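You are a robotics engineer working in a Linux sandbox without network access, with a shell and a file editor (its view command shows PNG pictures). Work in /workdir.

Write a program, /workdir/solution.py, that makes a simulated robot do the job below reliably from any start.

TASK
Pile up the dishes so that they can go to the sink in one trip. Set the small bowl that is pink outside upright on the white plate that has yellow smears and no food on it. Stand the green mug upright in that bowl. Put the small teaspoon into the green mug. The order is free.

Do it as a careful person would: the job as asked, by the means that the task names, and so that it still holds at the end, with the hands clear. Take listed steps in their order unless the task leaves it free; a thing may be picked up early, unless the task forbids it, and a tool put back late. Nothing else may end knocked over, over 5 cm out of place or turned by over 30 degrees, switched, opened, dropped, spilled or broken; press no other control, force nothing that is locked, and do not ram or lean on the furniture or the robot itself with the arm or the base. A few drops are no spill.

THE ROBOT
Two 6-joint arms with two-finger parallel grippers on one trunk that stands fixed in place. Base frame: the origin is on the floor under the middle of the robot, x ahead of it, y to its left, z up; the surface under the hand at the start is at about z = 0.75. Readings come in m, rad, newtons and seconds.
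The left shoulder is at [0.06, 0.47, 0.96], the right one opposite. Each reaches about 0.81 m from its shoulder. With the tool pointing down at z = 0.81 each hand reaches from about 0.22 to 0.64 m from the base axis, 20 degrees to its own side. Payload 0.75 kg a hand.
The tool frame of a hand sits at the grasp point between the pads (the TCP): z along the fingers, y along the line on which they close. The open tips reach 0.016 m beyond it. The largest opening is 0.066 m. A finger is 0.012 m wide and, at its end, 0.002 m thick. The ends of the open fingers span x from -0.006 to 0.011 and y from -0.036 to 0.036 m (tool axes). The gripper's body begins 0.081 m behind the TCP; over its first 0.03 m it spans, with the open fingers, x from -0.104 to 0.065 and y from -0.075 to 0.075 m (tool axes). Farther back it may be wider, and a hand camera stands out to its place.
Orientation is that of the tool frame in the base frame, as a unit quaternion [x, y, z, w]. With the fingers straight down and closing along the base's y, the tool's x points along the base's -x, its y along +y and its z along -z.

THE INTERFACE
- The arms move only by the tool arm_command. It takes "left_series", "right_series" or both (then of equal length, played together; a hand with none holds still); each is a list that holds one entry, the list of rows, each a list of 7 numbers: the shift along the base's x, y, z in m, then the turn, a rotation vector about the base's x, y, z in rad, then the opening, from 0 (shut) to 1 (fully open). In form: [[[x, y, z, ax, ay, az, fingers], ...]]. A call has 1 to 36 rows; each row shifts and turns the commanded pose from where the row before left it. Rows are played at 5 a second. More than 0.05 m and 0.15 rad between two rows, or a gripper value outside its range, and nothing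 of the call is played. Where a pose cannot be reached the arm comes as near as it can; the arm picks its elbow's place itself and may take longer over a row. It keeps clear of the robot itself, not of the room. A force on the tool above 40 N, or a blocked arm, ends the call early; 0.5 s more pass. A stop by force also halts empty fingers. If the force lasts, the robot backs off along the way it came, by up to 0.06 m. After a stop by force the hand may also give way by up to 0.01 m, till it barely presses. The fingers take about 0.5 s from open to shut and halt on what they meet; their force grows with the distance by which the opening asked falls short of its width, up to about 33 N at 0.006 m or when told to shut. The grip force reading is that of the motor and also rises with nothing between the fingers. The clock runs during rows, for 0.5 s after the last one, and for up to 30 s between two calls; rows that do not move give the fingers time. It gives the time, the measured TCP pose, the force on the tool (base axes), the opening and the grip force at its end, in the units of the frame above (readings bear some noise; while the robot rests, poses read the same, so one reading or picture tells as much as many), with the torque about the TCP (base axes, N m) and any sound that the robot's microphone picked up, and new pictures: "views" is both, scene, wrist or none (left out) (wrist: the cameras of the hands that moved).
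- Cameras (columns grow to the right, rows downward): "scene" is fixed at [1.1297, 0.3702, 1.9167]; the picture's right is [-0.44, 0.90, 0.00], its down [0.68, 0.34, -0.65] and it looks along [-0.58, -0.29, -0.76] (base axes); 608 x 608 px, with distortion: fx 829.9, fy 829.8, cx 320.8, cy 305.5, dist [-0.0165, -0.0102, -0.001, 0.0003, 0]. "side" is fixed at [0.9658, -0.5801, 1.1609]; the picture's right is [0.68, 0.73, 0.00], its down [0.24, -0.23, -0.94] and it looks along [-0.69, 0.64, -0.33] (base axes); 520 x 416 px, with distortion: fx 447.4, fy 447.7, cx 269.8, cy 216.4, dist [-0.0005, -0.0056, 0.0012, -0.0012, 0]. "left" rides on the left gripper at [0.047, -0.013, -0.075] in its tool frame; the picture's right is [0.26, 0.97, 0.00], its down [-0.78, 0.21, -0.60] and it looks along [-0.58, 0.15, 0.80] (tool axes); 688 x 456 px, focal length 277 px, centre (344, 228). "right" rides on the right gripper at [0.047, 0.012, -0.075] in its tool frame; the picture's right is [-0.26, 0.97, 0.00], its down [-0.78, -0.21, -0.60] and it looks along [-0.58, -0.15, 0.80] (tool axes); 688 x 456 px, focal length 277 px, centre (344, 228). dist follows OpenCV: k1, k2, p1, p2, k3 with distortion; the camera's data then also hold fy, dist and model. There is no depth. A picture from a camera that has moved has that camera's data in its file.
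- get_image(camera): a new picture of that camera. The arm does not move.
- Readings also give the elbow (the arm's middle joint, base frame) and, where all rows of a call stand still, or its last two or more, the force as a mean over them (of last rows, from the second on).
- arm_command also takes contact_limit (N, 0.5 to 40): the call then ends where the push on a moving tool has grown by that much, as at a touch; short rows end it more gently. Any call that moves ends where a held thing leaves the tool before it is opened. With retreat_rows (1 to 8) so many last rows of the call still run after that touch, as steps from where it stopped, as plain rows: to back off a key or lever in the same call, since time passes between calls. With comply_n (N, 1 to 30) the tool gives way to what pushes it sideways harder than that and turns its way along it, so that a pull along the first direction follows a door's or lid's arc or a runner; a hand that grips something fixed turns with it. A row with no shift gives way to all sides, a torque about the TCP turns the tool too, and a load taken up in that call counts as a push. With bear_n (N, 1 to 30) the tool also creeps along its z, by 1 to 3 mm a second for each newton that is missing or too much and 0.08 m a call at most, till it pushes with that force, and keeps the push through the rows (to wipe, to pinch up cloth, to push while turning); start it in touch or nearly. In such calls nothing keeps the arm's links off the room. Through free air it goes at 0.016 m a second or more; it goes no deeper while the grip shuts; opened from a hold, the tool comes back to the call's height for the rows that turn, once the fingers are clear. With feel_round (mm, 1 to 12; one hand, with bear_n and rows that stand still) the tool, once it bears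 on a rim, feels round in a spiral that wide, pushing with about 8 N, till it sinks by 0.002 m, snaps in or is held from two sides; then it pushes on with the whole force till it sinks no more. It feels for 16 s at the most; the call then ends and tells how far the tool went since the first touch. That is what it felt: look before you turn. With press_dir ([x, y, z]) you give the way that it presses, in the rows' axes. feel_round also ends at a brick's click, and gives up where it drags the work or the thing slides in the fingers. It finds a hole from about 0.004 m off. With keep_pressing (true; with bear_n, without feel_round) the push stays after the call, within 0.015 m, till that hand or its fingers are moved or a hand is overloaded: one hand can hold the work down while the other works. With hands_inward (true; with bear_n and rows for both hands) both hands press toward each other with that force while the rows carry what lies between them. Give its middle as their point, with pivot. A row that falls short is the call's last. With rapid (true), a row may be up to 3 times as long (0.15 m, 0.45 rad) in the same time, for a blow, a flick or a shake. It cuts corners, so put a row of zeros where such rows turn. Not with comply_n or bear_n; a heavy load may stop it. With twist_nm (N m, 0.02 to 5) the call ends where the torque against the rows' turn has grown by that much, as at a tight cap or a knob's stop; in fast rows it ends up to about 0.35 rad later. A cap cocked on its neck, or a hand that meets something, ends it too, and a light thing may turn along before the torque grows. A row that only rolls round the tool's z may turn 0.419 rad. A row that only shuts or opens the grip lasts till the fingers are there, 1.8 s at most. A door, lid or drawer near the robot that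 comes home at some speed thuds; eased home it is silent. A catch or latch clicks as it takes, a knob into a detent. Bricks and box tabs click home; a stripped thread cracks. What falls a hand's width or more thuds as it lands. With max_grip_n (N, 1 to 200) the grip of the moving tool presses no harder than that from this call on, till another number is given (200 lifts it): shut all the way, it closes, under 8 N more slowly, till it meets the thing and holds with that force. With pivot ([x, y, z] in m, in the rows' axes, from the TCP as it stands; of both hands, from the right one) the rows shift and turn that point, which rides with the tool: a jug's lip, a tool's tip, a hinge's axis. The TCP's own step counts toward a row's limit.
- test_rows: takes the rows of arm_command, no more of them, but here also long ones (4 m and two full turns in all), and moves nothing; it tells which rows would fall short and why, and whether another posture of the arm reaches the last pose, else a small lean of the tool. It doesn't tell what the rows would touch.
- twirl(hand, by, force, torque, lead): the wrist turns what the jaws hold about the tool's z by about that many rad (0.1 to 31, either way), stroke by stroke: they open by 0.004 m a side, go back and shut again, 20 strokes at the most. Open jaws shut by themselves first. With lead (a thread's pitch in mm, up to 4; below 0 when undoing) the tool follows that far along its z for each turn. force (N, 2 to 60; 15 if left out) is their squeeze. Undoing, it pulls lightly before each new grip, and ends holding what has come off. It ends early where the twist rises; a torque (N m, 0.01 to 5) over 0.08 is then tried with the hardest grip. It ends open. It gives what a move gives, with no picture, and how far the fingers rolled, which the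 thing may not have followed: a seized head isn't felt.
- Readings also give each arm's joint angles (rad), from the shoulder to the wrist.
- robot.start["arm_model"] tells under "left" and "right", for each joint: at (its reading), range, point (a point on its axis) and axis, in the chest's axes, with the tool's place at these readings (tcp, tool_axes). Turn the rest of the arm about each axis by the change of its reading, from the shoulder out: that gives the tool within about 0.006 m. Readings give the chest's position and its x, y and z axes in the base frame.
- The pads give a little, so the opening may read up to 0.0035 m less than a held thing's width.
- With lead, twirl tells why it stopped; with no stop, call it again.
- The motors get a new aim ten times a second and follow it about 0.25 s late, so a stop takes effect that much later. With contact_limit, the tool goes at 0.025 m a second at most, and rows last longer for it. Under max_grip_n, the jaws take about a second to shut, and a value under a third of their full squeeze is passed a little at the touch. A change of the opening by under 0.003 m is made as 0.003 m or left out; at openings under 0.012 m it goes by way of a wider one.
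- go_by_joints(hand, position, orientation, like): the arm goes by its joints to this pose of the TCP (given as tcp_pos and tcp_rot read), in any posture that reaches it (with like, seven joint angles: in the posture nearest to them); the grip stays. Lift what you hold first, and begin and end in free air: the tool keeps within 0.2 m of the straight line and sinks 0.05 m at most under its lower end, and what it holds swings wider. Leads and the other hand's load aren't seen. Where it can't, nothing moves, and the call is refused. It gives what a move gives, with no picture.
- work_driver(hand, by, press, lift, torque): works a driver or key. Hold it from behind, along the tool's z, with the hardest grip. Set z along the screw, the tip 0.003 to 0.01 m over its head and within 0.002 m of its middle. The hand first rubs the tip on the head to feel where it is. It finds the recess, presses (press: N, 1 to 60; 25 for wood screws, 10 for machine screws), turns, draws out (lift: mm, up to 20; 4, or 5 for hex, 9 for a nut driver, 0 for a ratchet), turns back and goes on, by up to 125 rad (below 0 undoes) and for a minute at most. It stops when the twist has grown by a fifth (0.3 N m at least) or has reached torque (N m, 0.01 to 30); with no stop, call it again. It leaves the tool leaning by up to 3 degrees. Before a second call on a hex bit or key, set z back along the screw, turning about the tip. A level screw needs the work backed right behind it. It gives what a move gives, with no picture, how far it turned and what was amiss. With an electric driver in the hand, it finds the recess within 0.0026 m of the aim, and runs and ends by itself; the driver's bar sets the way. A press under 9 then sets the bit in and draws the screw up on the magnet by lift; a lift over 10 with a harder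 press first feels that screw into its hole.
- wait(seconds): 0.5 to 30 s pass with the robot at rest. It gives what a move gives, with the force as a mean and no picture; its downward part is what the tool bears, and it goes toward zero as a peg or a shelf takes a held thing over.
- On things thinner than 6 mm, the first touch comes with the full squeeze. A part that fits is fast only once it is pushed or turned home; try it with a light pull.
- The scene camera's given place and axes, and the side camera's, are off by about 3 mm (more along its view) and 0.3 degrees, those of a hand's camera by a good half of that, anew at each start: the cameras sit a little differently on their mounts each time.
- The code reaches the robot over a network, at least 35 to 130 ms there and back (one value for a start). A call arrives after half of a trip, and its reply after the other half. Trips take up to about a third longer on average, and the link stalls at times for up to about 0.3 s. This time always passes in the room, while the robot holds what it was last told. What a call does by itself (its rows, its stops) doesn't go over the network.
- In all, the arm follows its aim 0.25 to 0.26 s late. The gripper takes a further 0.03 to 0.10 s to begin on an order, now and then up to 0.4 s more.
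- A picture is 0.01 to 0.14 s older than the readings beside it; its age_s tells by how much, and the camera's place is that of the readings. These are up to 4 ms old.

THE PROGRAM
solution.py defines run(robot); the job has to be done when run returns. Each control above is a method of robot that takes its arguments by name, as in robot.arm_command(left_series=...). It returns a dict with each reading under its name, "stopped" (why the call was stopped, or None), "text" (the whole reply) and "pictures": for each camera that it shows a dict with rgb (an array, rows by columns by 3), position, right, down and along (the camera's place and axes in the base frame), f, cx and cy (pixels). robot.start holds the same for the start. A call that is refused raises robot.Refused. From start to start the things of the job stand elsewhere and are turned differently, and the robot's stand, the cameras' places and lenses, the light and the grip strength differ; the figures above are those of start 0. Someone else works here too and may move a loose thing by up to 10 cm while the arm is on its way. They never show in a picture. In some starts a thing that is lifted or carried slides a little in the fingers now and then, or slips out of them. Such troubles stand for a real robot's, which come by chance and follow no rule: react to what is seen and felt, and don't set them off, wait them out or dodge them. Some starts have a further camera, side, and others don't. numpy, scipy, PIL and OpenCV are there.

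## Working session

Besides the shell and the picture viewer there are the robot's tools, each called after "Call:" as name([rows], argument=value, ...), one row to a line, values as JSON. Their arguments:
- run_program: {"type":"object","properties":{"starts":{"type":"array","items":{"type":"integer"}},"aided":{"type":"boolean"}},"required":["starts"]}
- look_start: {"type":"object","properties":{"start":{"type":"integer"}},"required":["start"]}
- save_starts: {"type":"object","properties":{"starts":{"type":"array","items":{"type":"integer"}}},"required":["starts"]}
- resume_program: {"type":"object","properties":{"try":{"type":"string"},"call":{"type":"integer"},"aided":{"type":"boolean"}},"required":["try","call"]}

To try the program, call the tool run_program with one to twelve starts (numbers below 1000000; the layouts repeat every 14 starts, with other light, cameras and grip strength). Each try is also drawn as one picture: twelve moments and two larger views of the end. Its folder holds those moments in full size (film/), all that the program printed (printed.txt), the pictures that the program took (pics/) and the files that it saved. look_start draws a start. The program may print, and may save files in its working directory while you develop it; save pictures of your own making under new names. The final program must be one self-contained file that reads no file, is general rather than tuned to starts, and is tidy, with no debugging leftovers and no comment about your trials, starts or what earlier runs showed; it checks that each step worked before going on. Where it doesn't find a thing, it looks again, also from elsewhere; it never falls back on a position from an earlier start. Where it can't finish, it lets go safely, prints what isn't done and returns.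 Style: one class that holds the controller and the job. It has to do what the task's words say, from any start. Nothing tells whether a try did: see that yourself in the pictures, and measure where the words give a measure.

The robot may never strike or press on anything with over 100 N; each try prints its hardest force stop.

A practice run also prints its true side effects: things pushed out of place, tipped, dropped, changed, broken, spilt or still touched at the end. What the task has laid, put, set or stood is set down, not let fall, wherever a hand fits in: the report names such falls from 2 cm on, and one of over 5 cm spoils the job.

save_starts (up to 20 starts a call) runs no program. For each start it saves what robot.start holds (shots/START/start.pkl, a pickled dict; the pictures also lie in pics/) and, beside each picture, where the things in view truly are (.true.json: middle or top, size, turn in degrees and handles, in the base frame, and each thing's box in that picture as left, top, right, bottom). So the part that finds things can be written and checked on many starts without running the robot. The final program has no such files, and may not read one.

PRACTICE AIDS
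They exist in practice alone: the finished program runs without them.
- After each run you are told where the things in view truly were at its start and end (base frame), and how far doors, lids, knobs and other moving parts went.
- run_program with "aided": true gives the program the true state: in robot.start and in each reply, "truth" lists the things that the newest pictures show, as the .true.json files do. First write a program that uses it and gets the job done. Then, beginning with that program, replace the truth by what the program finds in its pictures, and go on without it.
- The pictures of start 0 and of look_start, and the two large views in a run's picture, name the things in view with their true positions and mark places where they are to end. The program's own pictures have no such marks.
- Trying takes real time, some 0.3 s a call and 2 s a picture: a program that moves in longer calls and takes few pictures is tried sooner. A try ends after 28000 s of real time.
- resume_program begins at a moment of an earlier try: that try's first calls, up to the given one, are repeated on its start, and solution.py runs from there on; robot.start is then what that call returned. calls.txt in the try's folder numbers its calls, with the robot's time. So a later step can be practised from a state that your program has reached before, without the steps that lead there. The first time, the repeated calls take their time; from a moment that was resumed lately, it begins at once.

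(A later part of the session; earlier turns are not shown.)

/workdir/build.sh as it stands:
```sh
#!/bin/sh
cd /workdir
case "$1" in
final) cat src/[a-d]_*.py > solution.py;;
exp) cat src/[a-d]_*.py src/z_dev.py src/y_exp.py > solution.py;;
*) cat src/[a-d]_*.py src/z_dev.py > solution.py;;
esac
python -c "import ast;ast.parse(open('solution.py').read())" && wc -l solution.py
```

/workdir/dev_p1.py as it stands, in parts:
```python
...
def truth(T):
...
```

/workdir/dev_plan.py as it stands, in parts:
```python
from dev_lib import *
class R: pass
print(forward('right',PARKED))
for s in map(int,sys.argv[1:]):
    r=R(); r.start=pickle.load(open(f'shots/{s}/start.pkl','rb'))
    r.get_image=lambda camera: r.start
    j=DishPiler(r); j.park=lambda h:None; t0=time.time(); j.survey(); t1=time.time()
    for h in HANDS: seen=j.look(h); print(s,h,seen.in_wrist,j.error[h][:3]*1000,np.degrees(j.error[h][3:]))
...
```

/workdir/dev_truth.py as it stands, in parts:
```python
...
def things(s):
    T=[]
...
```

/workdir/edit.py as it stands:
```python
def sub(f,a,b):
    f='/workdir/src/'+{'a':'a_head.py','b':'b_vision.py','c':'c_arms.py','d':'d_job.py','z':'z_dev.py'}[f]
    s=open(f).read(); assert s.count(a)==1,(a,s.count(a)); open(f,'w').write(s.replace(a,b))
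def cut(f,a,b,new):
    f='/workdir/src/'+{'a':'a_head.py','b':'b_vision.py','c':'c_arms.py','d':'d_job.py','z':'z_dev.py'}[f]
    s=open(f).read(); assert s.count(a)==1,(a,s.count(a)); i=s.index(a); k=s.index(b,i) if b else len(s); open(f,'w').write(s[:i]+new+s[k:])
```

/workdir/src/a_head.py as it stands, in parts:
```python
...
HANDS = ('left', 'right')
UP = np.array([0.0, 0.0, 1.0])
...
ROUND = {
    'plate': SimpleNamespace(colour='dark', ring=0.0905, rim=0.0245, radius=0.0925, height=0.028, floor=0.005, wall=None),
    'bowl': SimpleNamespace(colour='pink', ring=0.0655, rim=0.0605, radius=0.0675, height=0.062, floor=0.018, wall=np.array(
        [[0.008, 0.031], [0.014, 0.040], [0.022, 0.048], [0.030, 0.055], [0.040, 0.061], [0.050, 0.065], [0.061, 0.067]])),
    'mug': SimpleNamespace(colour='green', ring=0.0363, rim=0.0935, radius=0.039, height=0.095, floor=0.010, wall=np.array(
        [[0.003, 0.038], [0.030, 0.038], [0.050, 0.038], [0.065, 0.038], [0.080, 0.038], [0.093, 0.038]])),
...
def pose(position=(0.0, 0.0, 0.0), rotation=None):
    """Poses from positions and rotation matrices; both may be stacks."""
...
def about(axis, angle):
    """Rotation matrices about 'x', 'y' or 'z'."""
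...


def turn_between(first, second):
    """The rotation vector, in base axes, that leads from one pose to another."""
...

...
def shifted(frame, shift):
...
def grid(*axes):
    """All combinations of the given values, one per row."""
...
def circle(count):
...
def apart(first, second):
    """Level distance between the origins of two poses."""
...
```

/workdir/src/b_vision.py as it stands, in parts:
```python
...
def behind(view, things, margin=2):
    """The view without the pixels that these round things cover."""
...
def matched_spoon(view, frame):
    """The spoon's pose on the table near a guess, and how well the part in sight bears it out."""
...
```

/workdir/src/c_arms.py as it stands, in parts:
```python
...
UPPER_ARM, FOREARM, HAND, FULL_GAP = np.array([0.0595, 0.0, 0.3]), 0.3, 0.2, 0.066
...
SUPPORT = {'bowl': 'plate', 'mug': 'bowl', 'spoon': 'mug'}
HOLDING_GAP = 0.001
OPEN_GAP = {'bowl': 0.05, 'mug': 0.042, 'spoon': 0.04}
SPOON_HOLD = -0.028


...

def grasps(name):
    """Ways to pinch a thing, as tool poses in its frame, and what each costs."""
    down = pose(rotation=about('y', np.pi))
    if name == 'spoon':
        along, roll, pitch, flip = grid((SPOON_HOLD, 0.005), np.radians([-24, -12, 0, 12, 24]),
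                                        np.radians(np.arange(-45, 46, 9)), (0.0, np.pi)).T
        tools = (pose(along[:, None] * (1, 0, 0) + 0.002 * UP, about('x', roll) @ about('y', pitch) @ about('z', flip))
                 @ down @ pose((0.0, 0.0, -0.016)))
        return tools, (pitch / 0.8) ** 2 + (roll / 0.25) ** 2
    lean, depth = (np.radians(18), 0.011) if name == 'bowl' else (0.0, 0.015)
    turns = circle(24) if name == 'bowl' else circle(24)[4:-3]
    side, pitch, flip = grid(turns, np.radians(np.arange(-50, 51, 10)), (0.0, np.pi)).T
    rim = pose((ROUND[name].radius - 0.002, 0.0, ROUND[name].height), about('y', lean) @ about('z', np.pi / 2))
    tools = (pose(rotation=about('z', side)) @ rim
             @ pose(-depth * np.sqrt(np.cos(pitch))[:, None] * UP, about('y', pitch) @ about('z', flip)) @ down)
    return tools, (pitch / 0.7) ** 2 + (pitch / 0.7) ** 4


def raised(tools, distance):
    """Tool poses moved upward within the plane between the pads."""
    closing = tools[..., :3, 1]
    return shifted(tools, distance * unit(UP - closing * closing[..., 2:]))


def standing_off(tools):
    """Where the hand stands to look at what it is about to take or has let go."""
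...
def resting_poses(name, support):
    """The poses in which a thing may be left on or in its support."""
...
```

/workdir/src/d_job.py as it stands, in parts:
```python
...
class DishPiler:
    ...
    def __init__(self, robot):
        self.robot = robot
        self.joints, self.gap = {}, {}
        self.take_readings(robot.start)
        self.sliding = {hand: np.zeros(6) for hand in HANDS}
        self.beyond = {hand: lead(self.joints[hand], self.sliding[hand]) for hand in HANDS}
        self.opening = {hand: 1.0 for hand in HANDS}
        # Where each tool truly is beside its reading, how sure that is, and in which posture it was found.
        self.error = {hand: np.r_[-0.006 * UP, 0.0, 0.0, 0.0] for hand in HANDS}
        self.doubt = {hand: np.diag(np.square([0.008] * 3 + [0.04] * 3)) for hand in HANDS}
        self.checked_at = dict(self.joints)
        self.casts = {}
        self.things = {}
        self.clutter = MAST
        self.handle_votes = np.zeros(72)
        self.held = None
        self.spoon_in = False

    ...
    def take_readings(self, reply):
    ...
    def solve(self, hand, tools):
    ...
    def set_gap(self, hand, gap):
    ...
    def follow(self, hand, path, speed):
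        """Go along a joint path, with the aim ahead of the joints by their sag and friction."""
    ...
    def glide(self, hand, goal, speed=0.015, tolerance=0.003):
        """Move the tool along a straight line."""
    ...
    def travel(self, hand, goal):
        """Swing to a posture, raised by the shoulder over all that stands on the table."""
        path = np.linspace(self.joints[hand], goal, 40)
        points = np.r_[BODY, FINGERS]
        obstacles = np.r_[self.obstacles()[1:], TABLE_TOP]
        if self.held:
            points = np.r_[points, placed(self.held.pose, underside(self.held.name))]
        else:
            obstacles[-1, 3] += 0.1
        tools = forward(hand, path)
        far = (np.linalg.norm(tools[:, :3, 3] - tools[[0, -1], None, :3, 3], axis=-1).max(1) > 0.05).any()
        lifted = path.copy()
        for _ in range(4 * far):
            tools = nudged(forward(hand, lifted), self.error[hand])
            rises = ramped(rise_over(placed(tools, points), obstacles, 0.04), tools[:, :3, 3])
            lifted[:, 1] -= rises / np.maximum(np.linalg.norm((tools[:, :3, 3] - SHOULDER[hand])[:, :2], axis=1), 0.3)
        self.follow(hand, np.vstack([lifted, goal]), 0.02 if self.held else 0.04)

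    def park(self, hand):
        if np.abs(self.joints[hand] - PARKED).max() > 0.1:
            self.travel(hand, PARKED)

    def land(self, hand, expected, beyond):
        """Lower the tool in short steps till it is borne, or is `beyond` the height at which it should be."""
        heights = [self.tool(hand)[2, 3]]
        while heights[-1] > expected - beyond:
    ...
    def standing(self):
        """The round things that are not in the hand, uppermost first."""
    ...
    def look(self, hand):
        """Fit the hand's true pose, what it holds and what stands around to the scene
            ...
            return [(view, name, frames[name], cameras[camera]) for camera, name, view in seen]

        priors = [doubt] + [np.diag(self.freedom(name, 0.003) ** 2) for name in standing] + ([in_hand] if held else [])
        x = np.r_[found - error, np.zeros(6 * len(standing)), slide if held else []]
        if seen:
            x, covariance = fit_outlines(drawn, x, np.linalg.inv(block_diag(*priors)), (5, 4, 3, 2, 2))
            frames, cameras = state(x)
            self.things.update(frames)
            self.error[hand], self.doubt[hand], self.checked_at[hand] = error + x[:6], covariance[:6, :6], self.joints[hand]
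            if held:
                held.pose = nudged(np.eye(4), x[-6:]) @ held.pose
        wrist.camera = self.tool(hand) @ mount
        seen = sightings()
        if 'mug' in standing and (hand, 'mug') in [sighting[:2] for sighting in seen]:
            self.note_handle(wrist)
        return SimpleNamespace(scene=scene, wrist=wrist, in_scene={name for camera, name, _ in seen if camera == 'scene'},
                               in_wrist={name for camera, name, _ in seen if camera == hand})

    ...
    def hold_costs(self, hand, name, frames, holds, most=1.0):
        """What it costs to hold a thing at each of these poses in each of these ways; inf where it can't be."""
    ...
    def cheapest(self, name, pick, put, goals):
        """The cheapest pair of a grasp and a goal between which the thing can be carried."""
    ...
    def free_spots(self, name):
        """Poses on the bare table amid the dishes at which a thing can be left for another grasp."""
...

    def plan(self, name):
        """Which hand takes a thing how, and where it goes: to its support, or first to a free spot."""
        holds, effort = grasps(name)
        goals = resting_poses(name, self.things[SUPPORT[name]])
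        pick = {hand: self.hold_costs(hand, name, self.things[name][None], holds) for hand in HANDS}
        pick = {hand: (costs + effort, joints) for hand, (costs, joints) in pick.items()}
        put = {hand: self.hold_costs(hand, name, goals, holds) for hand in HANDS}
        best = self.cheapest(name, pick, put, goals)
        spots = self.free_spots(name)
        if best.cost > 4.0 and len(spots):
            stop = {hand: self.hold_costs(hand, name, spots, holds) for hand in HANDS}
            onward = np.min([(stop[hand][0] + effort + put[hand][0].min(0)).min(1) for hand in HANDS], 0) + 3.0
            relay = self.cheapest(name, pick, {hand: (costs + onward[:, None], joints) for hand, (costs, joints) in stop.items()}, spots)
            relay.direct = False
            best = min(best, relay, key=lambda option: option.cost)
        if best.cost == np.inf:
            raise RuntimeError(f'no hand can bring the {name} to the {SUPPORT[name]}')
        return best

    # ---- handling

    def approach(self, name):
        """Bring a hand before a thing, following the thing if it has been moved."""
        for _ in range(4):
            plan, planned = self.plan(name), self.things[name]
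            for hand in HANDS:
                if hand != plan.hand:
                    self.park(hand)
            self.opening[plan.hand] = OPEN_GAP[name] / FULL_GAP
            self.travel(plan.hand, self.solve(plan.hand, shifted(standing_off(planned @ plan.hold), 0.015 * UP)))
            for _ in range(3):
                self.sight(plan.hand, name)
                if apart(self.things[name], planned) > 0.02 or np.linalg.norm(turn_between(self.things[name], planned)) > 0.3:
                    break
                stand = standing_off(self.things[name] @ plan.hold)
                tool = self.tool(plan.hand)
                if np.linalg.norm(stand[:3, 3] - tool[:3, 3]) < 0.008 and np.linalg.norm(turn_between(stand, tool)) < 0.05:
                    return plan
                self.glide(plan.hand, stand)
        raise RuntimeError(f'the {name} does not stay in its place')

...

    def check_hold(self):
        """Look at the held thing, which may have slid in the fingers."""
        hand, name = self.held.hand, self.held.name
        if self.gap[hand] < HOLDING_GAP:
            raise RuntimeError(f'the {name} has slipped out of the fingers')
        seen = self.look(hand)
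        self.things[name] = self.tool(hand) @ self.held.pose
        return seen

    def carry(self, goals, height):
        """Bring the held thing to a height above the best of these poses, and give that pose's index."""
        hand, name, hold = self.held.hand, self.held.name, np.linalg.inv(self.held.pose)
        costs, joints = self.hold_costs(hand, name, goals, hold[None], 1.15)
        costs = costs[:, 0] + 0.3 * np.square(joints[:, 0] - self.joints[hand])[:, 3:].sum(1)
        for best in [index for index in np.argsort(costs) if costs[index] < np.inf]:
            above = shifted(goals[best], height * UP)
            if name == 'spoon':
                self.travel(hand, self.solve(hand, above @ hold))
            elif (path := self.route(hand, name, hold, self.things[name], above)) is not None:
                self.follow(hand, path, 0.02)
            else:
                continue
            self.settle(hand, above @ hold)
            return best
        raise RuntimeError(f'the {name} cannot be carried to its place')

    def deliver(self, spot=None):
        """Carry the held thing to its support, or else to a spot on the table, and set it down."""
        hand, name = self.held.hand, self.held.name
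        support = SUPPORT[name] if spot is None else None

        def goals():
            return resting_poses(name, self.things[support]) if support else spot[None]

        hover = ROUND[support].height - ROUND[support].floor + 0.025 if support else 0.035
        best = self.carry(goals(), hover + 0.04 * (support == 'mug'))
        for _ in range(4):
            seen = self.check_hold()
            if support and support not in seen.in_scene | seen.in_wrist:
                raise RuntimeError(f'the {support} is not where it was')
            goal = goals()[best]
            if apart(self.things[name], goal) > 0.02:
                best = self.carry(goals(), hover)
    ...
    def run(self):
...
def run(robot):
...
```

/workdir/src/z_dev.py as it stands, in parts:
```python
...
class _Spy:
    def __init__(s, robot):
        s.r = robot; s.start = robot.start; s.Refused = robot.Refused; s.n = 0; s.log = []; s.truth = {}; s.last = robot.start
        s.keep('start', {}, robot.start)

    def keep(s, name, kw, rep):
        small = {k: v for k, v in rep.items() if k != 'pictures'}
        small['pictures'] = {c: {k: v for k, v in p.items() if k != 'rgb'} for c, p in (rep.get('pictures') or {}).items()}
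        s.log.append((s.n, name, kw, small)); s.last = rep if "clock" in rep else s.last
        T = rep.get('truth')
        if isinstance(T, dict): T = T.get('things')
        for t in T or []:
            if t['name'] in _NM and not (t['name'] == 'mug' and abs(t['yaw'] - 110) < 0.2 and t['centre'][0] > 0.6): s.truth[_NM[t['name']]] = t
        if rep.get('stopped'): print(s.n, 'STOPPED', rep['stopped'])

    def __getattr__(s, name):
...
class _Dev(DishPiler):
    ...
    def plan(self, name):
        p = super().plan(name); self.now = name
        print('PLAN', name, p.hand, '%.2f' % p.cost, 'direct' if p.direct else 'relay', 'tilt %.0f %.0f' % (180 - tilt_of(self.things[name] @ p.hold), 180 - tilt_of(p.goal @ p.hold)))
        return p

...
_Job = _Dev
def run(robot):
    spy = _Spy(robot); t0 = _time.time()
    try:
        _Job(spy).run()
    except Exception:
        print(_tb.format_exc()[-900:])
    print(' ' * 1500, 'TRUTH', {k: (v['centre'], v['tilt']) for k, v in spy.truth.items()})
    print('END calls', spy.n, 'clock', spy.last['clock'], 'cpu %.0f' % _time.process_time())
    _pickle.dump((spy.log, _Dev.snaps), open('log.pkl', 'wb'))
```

```bash
cd /workdir; python - <<'E'
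from edit import *
cut('c','def grasps(name):','def raised(','''def grasps(name):
    """Ways to pinch a thing, as tool poses in its frame, and what each costs."""
    down = pose(rotation=about('y', np.pi))
    if name == 'spoon':
        along, roll, pitch, flip = grid((-0.052, -0.03, 0.005, 0.045), np.radians([-20, -10, 0, 10, 20]),
                                        np.radians(np.arange(-45, 46, 9)), (0.0, np.pi)).T
        tools = (pose(along[:, None] * (1, 0, 0) + 0.002 * UP, about('x', roll) @ about('y', pitch) @ about('z', flip))
                 @ down @ pose((0.0, 0.0, -0.016)))
        return tools, (pitch / 0.8) ** 2 + (roll / 0.2) ** 2 + 1.5 * (along < -0.04) + 4 * (along > 0.03)
    slants = np.radians([10, 20, 30, 35, 40, 45, 50, 54])
    side, pitch, flip = grid(circle(24) if name == 'bowl' else circle(24)[4:-3], np.r_[0, slants, -slants], (0.0, np.pi)).T
    # The more the fingers slant along the curved wall, the less deep they can lie flat on it.
    lean, deepest = (np.radians(20), 0.014) if name == 'bowl' else (0.0, 0.02)
    depth = np.minimum(deepest, np.interp(np.degrees(np.abs(pitch)), (25, 40, 50, 55), (0.02, 0.013, 0.007, 0.005)))
    rim = pose((ROUND[name].radius - 0.002, 0.0, ROUND[name].height), about('y', lean) @ about('z', np.pi / 2))
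    tools = pose(rotation=about('z', side)) @ rim @ pose(-depth[:, None] * UP, about('y', pitch) @ about('z', flip)) @ down
    return tools, (pitch / 0.7) ** 2 + (pitch / 0.7) ** 8


''')
sub('c','''SPOON_HOLD = -0.028
''','')
sub('c',"'spoon': 0.04}","'spoon': 0.034}")
sub('d','''        self.checked_at = dict(self.joints)
''','''        self.checked_at = dict(self.joints)
        self.checks = {hand: [(self.joints[hand], self.error[hand], self.doubt[hand])] for hand in HANDS}
''')
sub('d','''        self.follow(hand, np.vstack([lifted, goal]), 0.02 if self.held else 0.04)
''','''        self.follow(hand, np.vstack([lifted, goal]), 0.02 if self.held else 0.04)

    def swing(self, hand, goal):
        """Travel to a tool pose, going by the check of the hand that was made in the most similar posture."""
        joints = self.solve(hand, goal)
        self.checked_at[hand], self.error[hand], self.doubt[hand] = min(
            self.checks[hand][1:] or self.checks[hand], key=lambda check: np.linalg.norm(check[0] - joints))
        self.travel(hand, self.solve(hand, goal))
''')
sub('d','''            self.error[hand], self.doubt[hand], self.checked_at[hand] = error + x[:6], covariance[:6, :6], self.joints[hand]
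''','''            if any(camera == hand and name in standing for camera, name, _ in seen):
                self.checks[hand].append((self.joints[hand], error + x[:6], covariance[:6, :6]))
            self.checked_at[hand], self.error[hand], self.doubt[hand] = self.joints[hand], error + x[:6], covariance[:6, :6]
''')
cut('d','    def plan(self, name):','    def check_hold(self):','''    def plan(self, name):
        """Which hand takes a thing how, and where it goes: to its support, or first to a free spot."""
        holds, risks = grasps(name)
        goals = resting_poses(name, self.things[SUPPORT[name]])
        pick = {hand: self.hold_costs(hand, name, self.things[name][None], holds) for hand in HANDS}
        put = {hand: self.hold_costs(hand, name, goals, holds) for hand in HANDS}
        best = self.cheapest(name, {hand: (costs + risks, joints) for hand, (costs, joints) in pick.items()}, put, goals)
        spots = self.free_spots(name)
        if best.cost > 4.0 and len(spots):
            stop = {hand: self.hold_costs(hand, name, spots, holds) for hand in HANDS}
            onward = np.min([(stop[hand][0] + risks + put[hand][0].min(0)).min(1) for hand in HANDS], 0)
            onward += 3.0 + 3.0 * apart(spots, self.things[name])
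            relay = self.cheapest(name, {hand: (costs + 0.5 * risks, joints) for hand, (costs, joints) in pick.items()},
                                  {hand: (costs + onward[:, None], joints) for hand, (costs, joints) in stop.items()}, spots)
            relay.direct = False
            best = min(best, relay, key=lambda option: option.cost)
        if best.cost == np.inf:
            raise RuntimeError(f'no hand can bring the {name} to the {SUPPORT[name]}')
        return best

    # ---- handling

    def approach(self, name):
        """Bring a hand before a thing, following the thing if it has been moved."""
        for _ in range(4):
            plan, planned = self.plan(name), self.things[name]
            for hand in HANDS:
                if hand != plan.hand:
                    self.park(hand)
            if name == 'spoon' and plan.direct:
                # Shut fingers will hide the mug, so the hand is checked against it now.
                self.opening[plan.hand] = 1.0
                self.swing(plan.hand, shifted(plan.goal @ plan.hold, 0.13 * UP))
                self.look(plan.hand)
            self.opening[plan.hand] = OPEN_GAP[name] / FULL_GAP
            self.swing(plan.hand, shifted(standing_off(planned @ plan.hold), 0.015 * UP))
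            for _ in range(3):
                self.sight(plan.hand, name)
                if apart(self.things[name], planned) > 0.03 or np.linalg.norm(turn_between(self.things[name], planned)) > 0.3:
                    break
                stand, tool = standing_off(self.things[name] @ plan.hold), self.tool(plan.hand)
                if apart(stand, tool) < 0.01 and np.linalg.norm(turn_between(stand, tool)) < 0.06:
                    return plan
                self.glide(plan.hand, stand, tolerance=0.006)
        raise RuntimeError(f'the {name} does not stay in its place')

    def sight(self, hand, name):
        """Make sure of a thing's place, as the hand's own camera sees it."""
        seen = self.look(hand)
        if name == 'spoon':
            spoon, score = matched_spoon(behind(seen.wrist, self.standing(), 4), self.things[name])
            if score > 0.15:
                self.things[name] = spoon
                return
        if name not in seen.in_wrist | seen.in_scene:
            raise RuntimeError(f'the {name} is not where it was')

    def reach(self, name, plan):
        """Bring the open fingers round a thing. For the spoon they feel for the table."""
        hand = plan.hand
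        for _ in range(3):
            grasp = self.things[name] @ plan.hold
            if name == 'spoon':
                self.glide(hand, raised(grasp, 0.02), tolerance=0.004)
                self.error[hand] = self.error[hand] - np.r_[UP, 0, 0, 0] * (self.land(hand, grasp[2, 3], 0.02) + 0.001)
            else:
                self.glide(hand, raised(grasp, 0.04), tolerance=0.005)
                self.glide(hand, grasp, 0.01)
            self.sight(hand, name)
            tool = self.tool(hand)
            miss = (self.things[name] @ plan.hold - tool)[:3, 3]
            if np.linalg.norm(miss) < 0.012 and abs(miss @ tool[:3, 1]) < 0.007:
                return
            self.glide(hand, raised(tool, 0.025 if name == 'spoon' else 0.045), tolerance=0.02)
            if np.linalg.norm(miss) > 0.04:
                break
        raise RuntimeError(f'the fingers do not get round the {name}')

    def pick(self, name, plan):
        hand = plan.hand
        self.reach(name, plan)
        self.set_gap(hand, 0.0)
        if self.gap[hand] < HOLDING_GAP:
            raise RuntimeError(f'the fingers missed the {name}')
        tool = self.tool(hand)
        in_hand = np.linalg.inv(tool) @ self.things[name]
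        in_hand[1, 3] -= (in_hand @ plan.hold)[1, 3]
        self.held = SimpleNamespace(hand=hand, name=name, pose=in_hand, origin=self.things[name])
        self.glide(hand, shifted(tool, 0.025 * UP), 0.01, 0.01)
        self.check_hold()

''')
sub('d','''                self.travel(hand, self.solve(hand, above @ hold))
''','''                self.swing(hand, above @ hold)
''')
sub('d',"if support else 0.035","if support else 0.025")
sub('z','''        if rep.get('stopped'): print(s.n, 'STOPPED', rep['stopped'])
''','''        if rep.get('stopped'): print(s.n, 'STOPPED', rep['stopped'][:70])
        job = getattr(s, 'job', None) if 'job' in vars(s) else None
        if job and job.held and 'clock' in rep and job.held.name in s.truth:
            h, t = job.held.hand, s.truth[job.held.name]
            job.take_readings(rep); tool = job.tool(h)
            c = (np.array(t['centre']) - tool[:3, 3]) @ tool[:3, :3] * 1000
            now = np.r_[c, job.gap[h] * 4000]
            if s.inhand is None or s.inhand[0] is not job.held: s.inhand = (job.held, now)
            if np.abs(now - s.inhand[1]).max() > 7: print(s.n, 'SLIDE', job.held.name, np.round(now - s.inhand[1])[:3], 'g%.4f T%d z%.3f' % (job.gap[h], t['tilt'], t['centre'][2]))
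            s.inhand = (job.held, now)
''')
sub('z',"s.truth = {}; s.last","s.truth = {}; s.inhand = None; s.last")
sub('z',"        _Job(spy).run()","        spy.job = _Job(spy); spy.job.run()")
sub('z',"print(' ' * 1500, 'TRUTH', {k: (v['centre'], v['tilt']) for k, v in spy.truth.items()})","print(' ' * 2000, 'TRUTH', {k: (v['centre'], v['tilt']) for k, v in spy.truth.items()})")
sub('z',"'tilt %.0f %.0f' % (","'elbow %.2f' % self.solve(p.hand, self.things[name] @ p.hold)[2], 'tilt %.0f %.0f' % (")
E
./build.sh; timeout 550 python dev_plan.py 0 1 2 3 4 5 6 7 8 9 10 11 12 13 2>&1 | grep -v "clutter\|^\[\|^ \[\| left {\| right {\|set()" | cut -c1-170
```

```text
1382 solution.py
   bowl left 0.06 direct tilt 20 20 [-0.8  0.4  2.   0.6  0.6  0.1] [-1.3  0.6  1.6  0.4  0.7  0.6]
   mug left 1.65 direct tilt 30 30 [-0.8  0.8  1.1  0.4  0.8 -0.8] [-1.2  0.6  1.6  0.5  0.7 -1. ]
   spoon right 7.06 RELAY [0.48 0.02] tilt 37 37 [ 0.5  1.1  0.9  0.3  0.6 -0.7] [ 0.7  1.   1.   0.8  0.8 -1.6]
   spoon left 0.55 direct tilt 27 45 [-0.7  0.8  1.3 -0.4  0.6  1. ] [-1.3  0.6  1.5  0.9  0.6  1.8]
  times 2.3 1.1 10.1
   bowl right 0.07 direct tilt 20 20 [ 1.3  0.9  1.1 -0.2  0.9 -0.9] [ 1.1  0.3  2.1 -0.5  0.6 -0. ]
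   mug right 3.17 direct tilt 40 40 [ 0.6  0.9  1.   0.6  0.7 -0.8] [ 0.6  0.3  2.2  1.1  0.8 -2. ]
   spoon right 0.29 direct tilt 18 54 [ 0.5  0.9  1.  -0.3  1.   1.2] [0.5 0.6 1.5 0.9 1.6 0.8]
  times 2.3 0.9 0.7
   bowl right 0.02 direct tilt 20 20 [ 1.2  0.8  1.2 -0.3  1.1 -0.1] [ 1.2  0.3  2.2 -0.4  0.7  0.3]
   mug right 1.83 direct tilt 30 30 [ 0.9  0.8  1.1  0.3  0.7 -0.5] [ 0.6  0.1  2.4  0.9  0.7 -1.8]
   spoon right 4.68 RELAY [ 0.52 -0.18] tilt 29 29 [0.5 1.  1.  0.2 0.7 0.2] [ 0.7  1.   1.  -0.4  1.3  2.3]
   spoon right 0.42 direct tilt 18 54 [ 0.4  0.8  1.3  0.4  1.  -1.6] [ 1.2  0.1  2.3 -1.3  0.9 -0.9]
  times 1.7 1.1 8.5
   bowl left 0.23 direct tilt 20 20 [-0.6  0.2  2.3 -0.7  0.6  0.2] [-1.   0.9  1.  -0.1  0.9 -1.3]
   mug left 2.99 direct tilt 40 40 [-0.8  0.9  1.1  0.7  1.1 -1.7] [-1.1  0.9  1.1 -0.2  0.5  0.2]
   spoon right 4.38 RELAY [ 0.52 -0.26] tilt 27 27 [ 0.5  0.9  1.1 -0.2  0.7  0.4] [ 0.3  0.6  1.8  0.7  0.6 -1.4]
   spoon right 0.73 direct tilt 9 63 [ 0.5  0.9  1.  -0.1  1.3 -0.6] [ 0.5  0.7  1.5  1.   1.6 -2.3]
  times 1.8 1.1 6.6
   bowl left 0.01 direct tilt 20 20 [-0.9  0.5  1.8  0.4  0.9 -0.4] [-1.3  0.9  1.1  0.4  1.2 -0.1]
   mug left 1.64 direct tilt 30 30 [-0.6  0.8  1.2  0.5  0.9  2. ] [-1.1  0.6  1.6  0.6  0.7  1.9]
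   spoon right 4.25 RELAY [ 0.48 -0.18] tilt 13 13 [0.7 1.  0.9 0.1 0.9 0.6] [ 0.7  0.7  1.6 -0.1  0.6  1.3]
   spoon right 0.47 direct tilt 9 63 [ 0.5  0.9  1.1  0.1  1.2 -2.2] [ 1.3  0.8  1.3 -1.2  1.4 -1.1]
  times 1.9 1.0 6.2
   bowl left 0.10 direct tilt 20 20 [-0.9  0.4  2.1  0.5  0.7 -0.3] [-1.2  0.9  1.1  0.3  0.9  0.8]
   mug left 1.82 direct tilt 30 30 [-0.9  0.5  1.7  0.7  0.6 -1.3] [-1.1  0.8  1.1  0.2  0.7 -0.4]
   spoon right 1.50 direct tilt 21 54 [0.6 1.  1.  0.1 0.8 0.4] [ 1.1  0.7  1.3 -0.8  1.5 -1.1]
  times 1.7 0.8 0.6
   bowl left 0.02 direct tilt 20 20 [-0.3  0.4  2.1 -0.5  0.8  0.6] [-0.9  0.8  1.2 -0.4  1.2  0.3]
   mug left 2.54 direct tilt 40 40 [-0.5  0.9  1.1 -0.6  0.6  0.9] [-0.9  0.5  1.8 -1.   0.8  1.8]
   spoon right 4.64 RELAY [ 0.48 -0.14] tilt 29 29 [ 0.6  1.   1.   0.2  0.6 -0.9] [ 0.5  0.9  1.2  0.5  1.1 -2.2]
   spoon right 0.41 direct tilt 9 63 [ 0.8  0.9  1.1 -0.2  1.1  1.7] [0.8 0.6 1.7 1.3 1.  1. ]
  times 1.6 0.8 7.1
   bowl right 0.06 direct tilt 20 20 [1.1 0.9 1.1 0.2 0.9 0.8] [0.7 0.3 2.1 0.5 0.6 0. ]
   mug left 1.65 direct tilt 30 30 [-0.5  0.7  1.5 -0.7  0.8  1.5] [-1.1  0.8  1.1 -0.6  0.9  1.3]
   spoon right 1.13 direct tilt 21 54 [ 0.7  1.   1.1 -0.4  0.9  1.7] [0.7 0.5 1.7 0.8 1.5 0.8]
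  times 1.2 0.6 0.5
   bowl right 0.12 direct tilt 20 20 [1.1 0.9 1.1 0.2 0.8 1.1] [ 0.4  0.3  2.3  0.6  0.6 -0.1]
   mug right 6.47 direct tilt 45 45 [ 0.5  1.   0.8  0.5  0.6 -0.7] [ 0.4  0.2  2.3  1.1  0.9 -2.3]
   spoon right 4.50 RELAY [ 0.52 -0.3 ] tilt 13 13 [ 0.3  0.9  1.1 -0.2  1.1  0.3] [ 0.5  0.8  1.4 -0.2  1.1  1.1]
   spoon right 0.51 direct tilt 9 63 [ 0.3  0.9  1.2  0.1  1.2 -2.4] [ 1.1  0.5  1.8 -0.9  1.5 -0.7]
  times 1.4 0.7 6.3
   bowl left 0.67 direct tilt 28 28 [-0.5  0.3  2.3 -0.8  0.7 -0.2] [-1.2  0.9  1.  -0.3  0.8 -1.8]
   mug right 2.62 direct tilt 40 40 [ 0.7  0.9  1.1  0.6  0.6 -0.8] [ 0.5  0.2  2.3  1.1  0.8 -2.2]
   spoon right 0.43 direct tilt 9 63 [ 0.4  0.8  1.3  0.2  1.  -0.9] [0.4 0.5 1.9 1.  1.5 0.7]
  times 1.4 0.7 0.5
   bowl right 0.02 direct tilt 20 20 [ 0.9  0.7  1.5  0.4  1.  -0.4] [ 0.1  0.3  2.2  0.5  0.8 -0.8]
   mug right 1.11 direct tilt 0 0 [0.5 0.6 1.5 0.  1.  1.5] [0.6 0.  2.3 0.  0.7 1.6]
   spoon right 0.82 direct tilt 18 54 [ 0.2  1.   0.9  0.4  1.1 -1.7] [ 0.9  0.4  1.9 -0.7  1.5 -0.5]
  times 1.4 0.7 0.5
   bowl left 0.02 direct tilt 20 20 [-0.5  0.5  1.8 -0.4  0.7 -0.1] [-1.   0.8  1.2 -0.3  0.9 -0.5]
   mug left 3.54 direct tilt 40 40 [-0.5  1.   0.9  0.3  0.6 -0.4] [-1.2  0.7  1.5  0.8  0.6 -1.2]
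   spoon right 0.35 direct tilt 18 54 [ 0.6  0.8  1.4  0.1  0.7 -0.4] [ 1.3  0.6  1.6 -1.   1.4 -0.9]
  times 1.6 0.8 0.6
   bowl left 0.08 direct tilt 20 20 [-0.9  0.5  1.9  0.6  0.6  0.2] [-1.3  0.8  1.3  0.4  0.9  0.6]
   mug right 1.66 direct tilt 30 30 [0.7 0.8 1.2 0.5 0.9 2.1] [0.9 0.3 2.  0.7 0.6 1.7]
   spoon right 4.62 direct tilt 33 46 [ 0.6  1.1  0.9 -0.3  0.7  1.2] [0.8 0.3 2.  1.1 0.8 1.1]
  times 1.5 0.8 7.2
   bowl left 0.04 direct tilt 20 20 [-1.   0.3  2.2  0.6  0.6 -0.2] [-1.3  0.8  1.3  0.3  1.   0.4]
   mug left 1.64 direct tilt 30 30 [-0.6  0.8  1.2  0.4  0.8 -0.8] [-1.1  0.7  1.4  0.4  0.7 -0.8]
   spoon right 3.76 RELAY [ 0.52 -0.22] tilt 18 18 [ 0.5  1.   1.  -0.1  0.9  0.5] [ 0.6  0.8  1.3 -0.3  1.   1.6]
   spoon right 0.44 direct tilt 9 63 [ 0.4  0.9  1.1  0.2  1.2 -2.1] [ 1.3  0.8  1.3 -1.   1.5 -1. ]
  times 1.4 0.7 5.4
```

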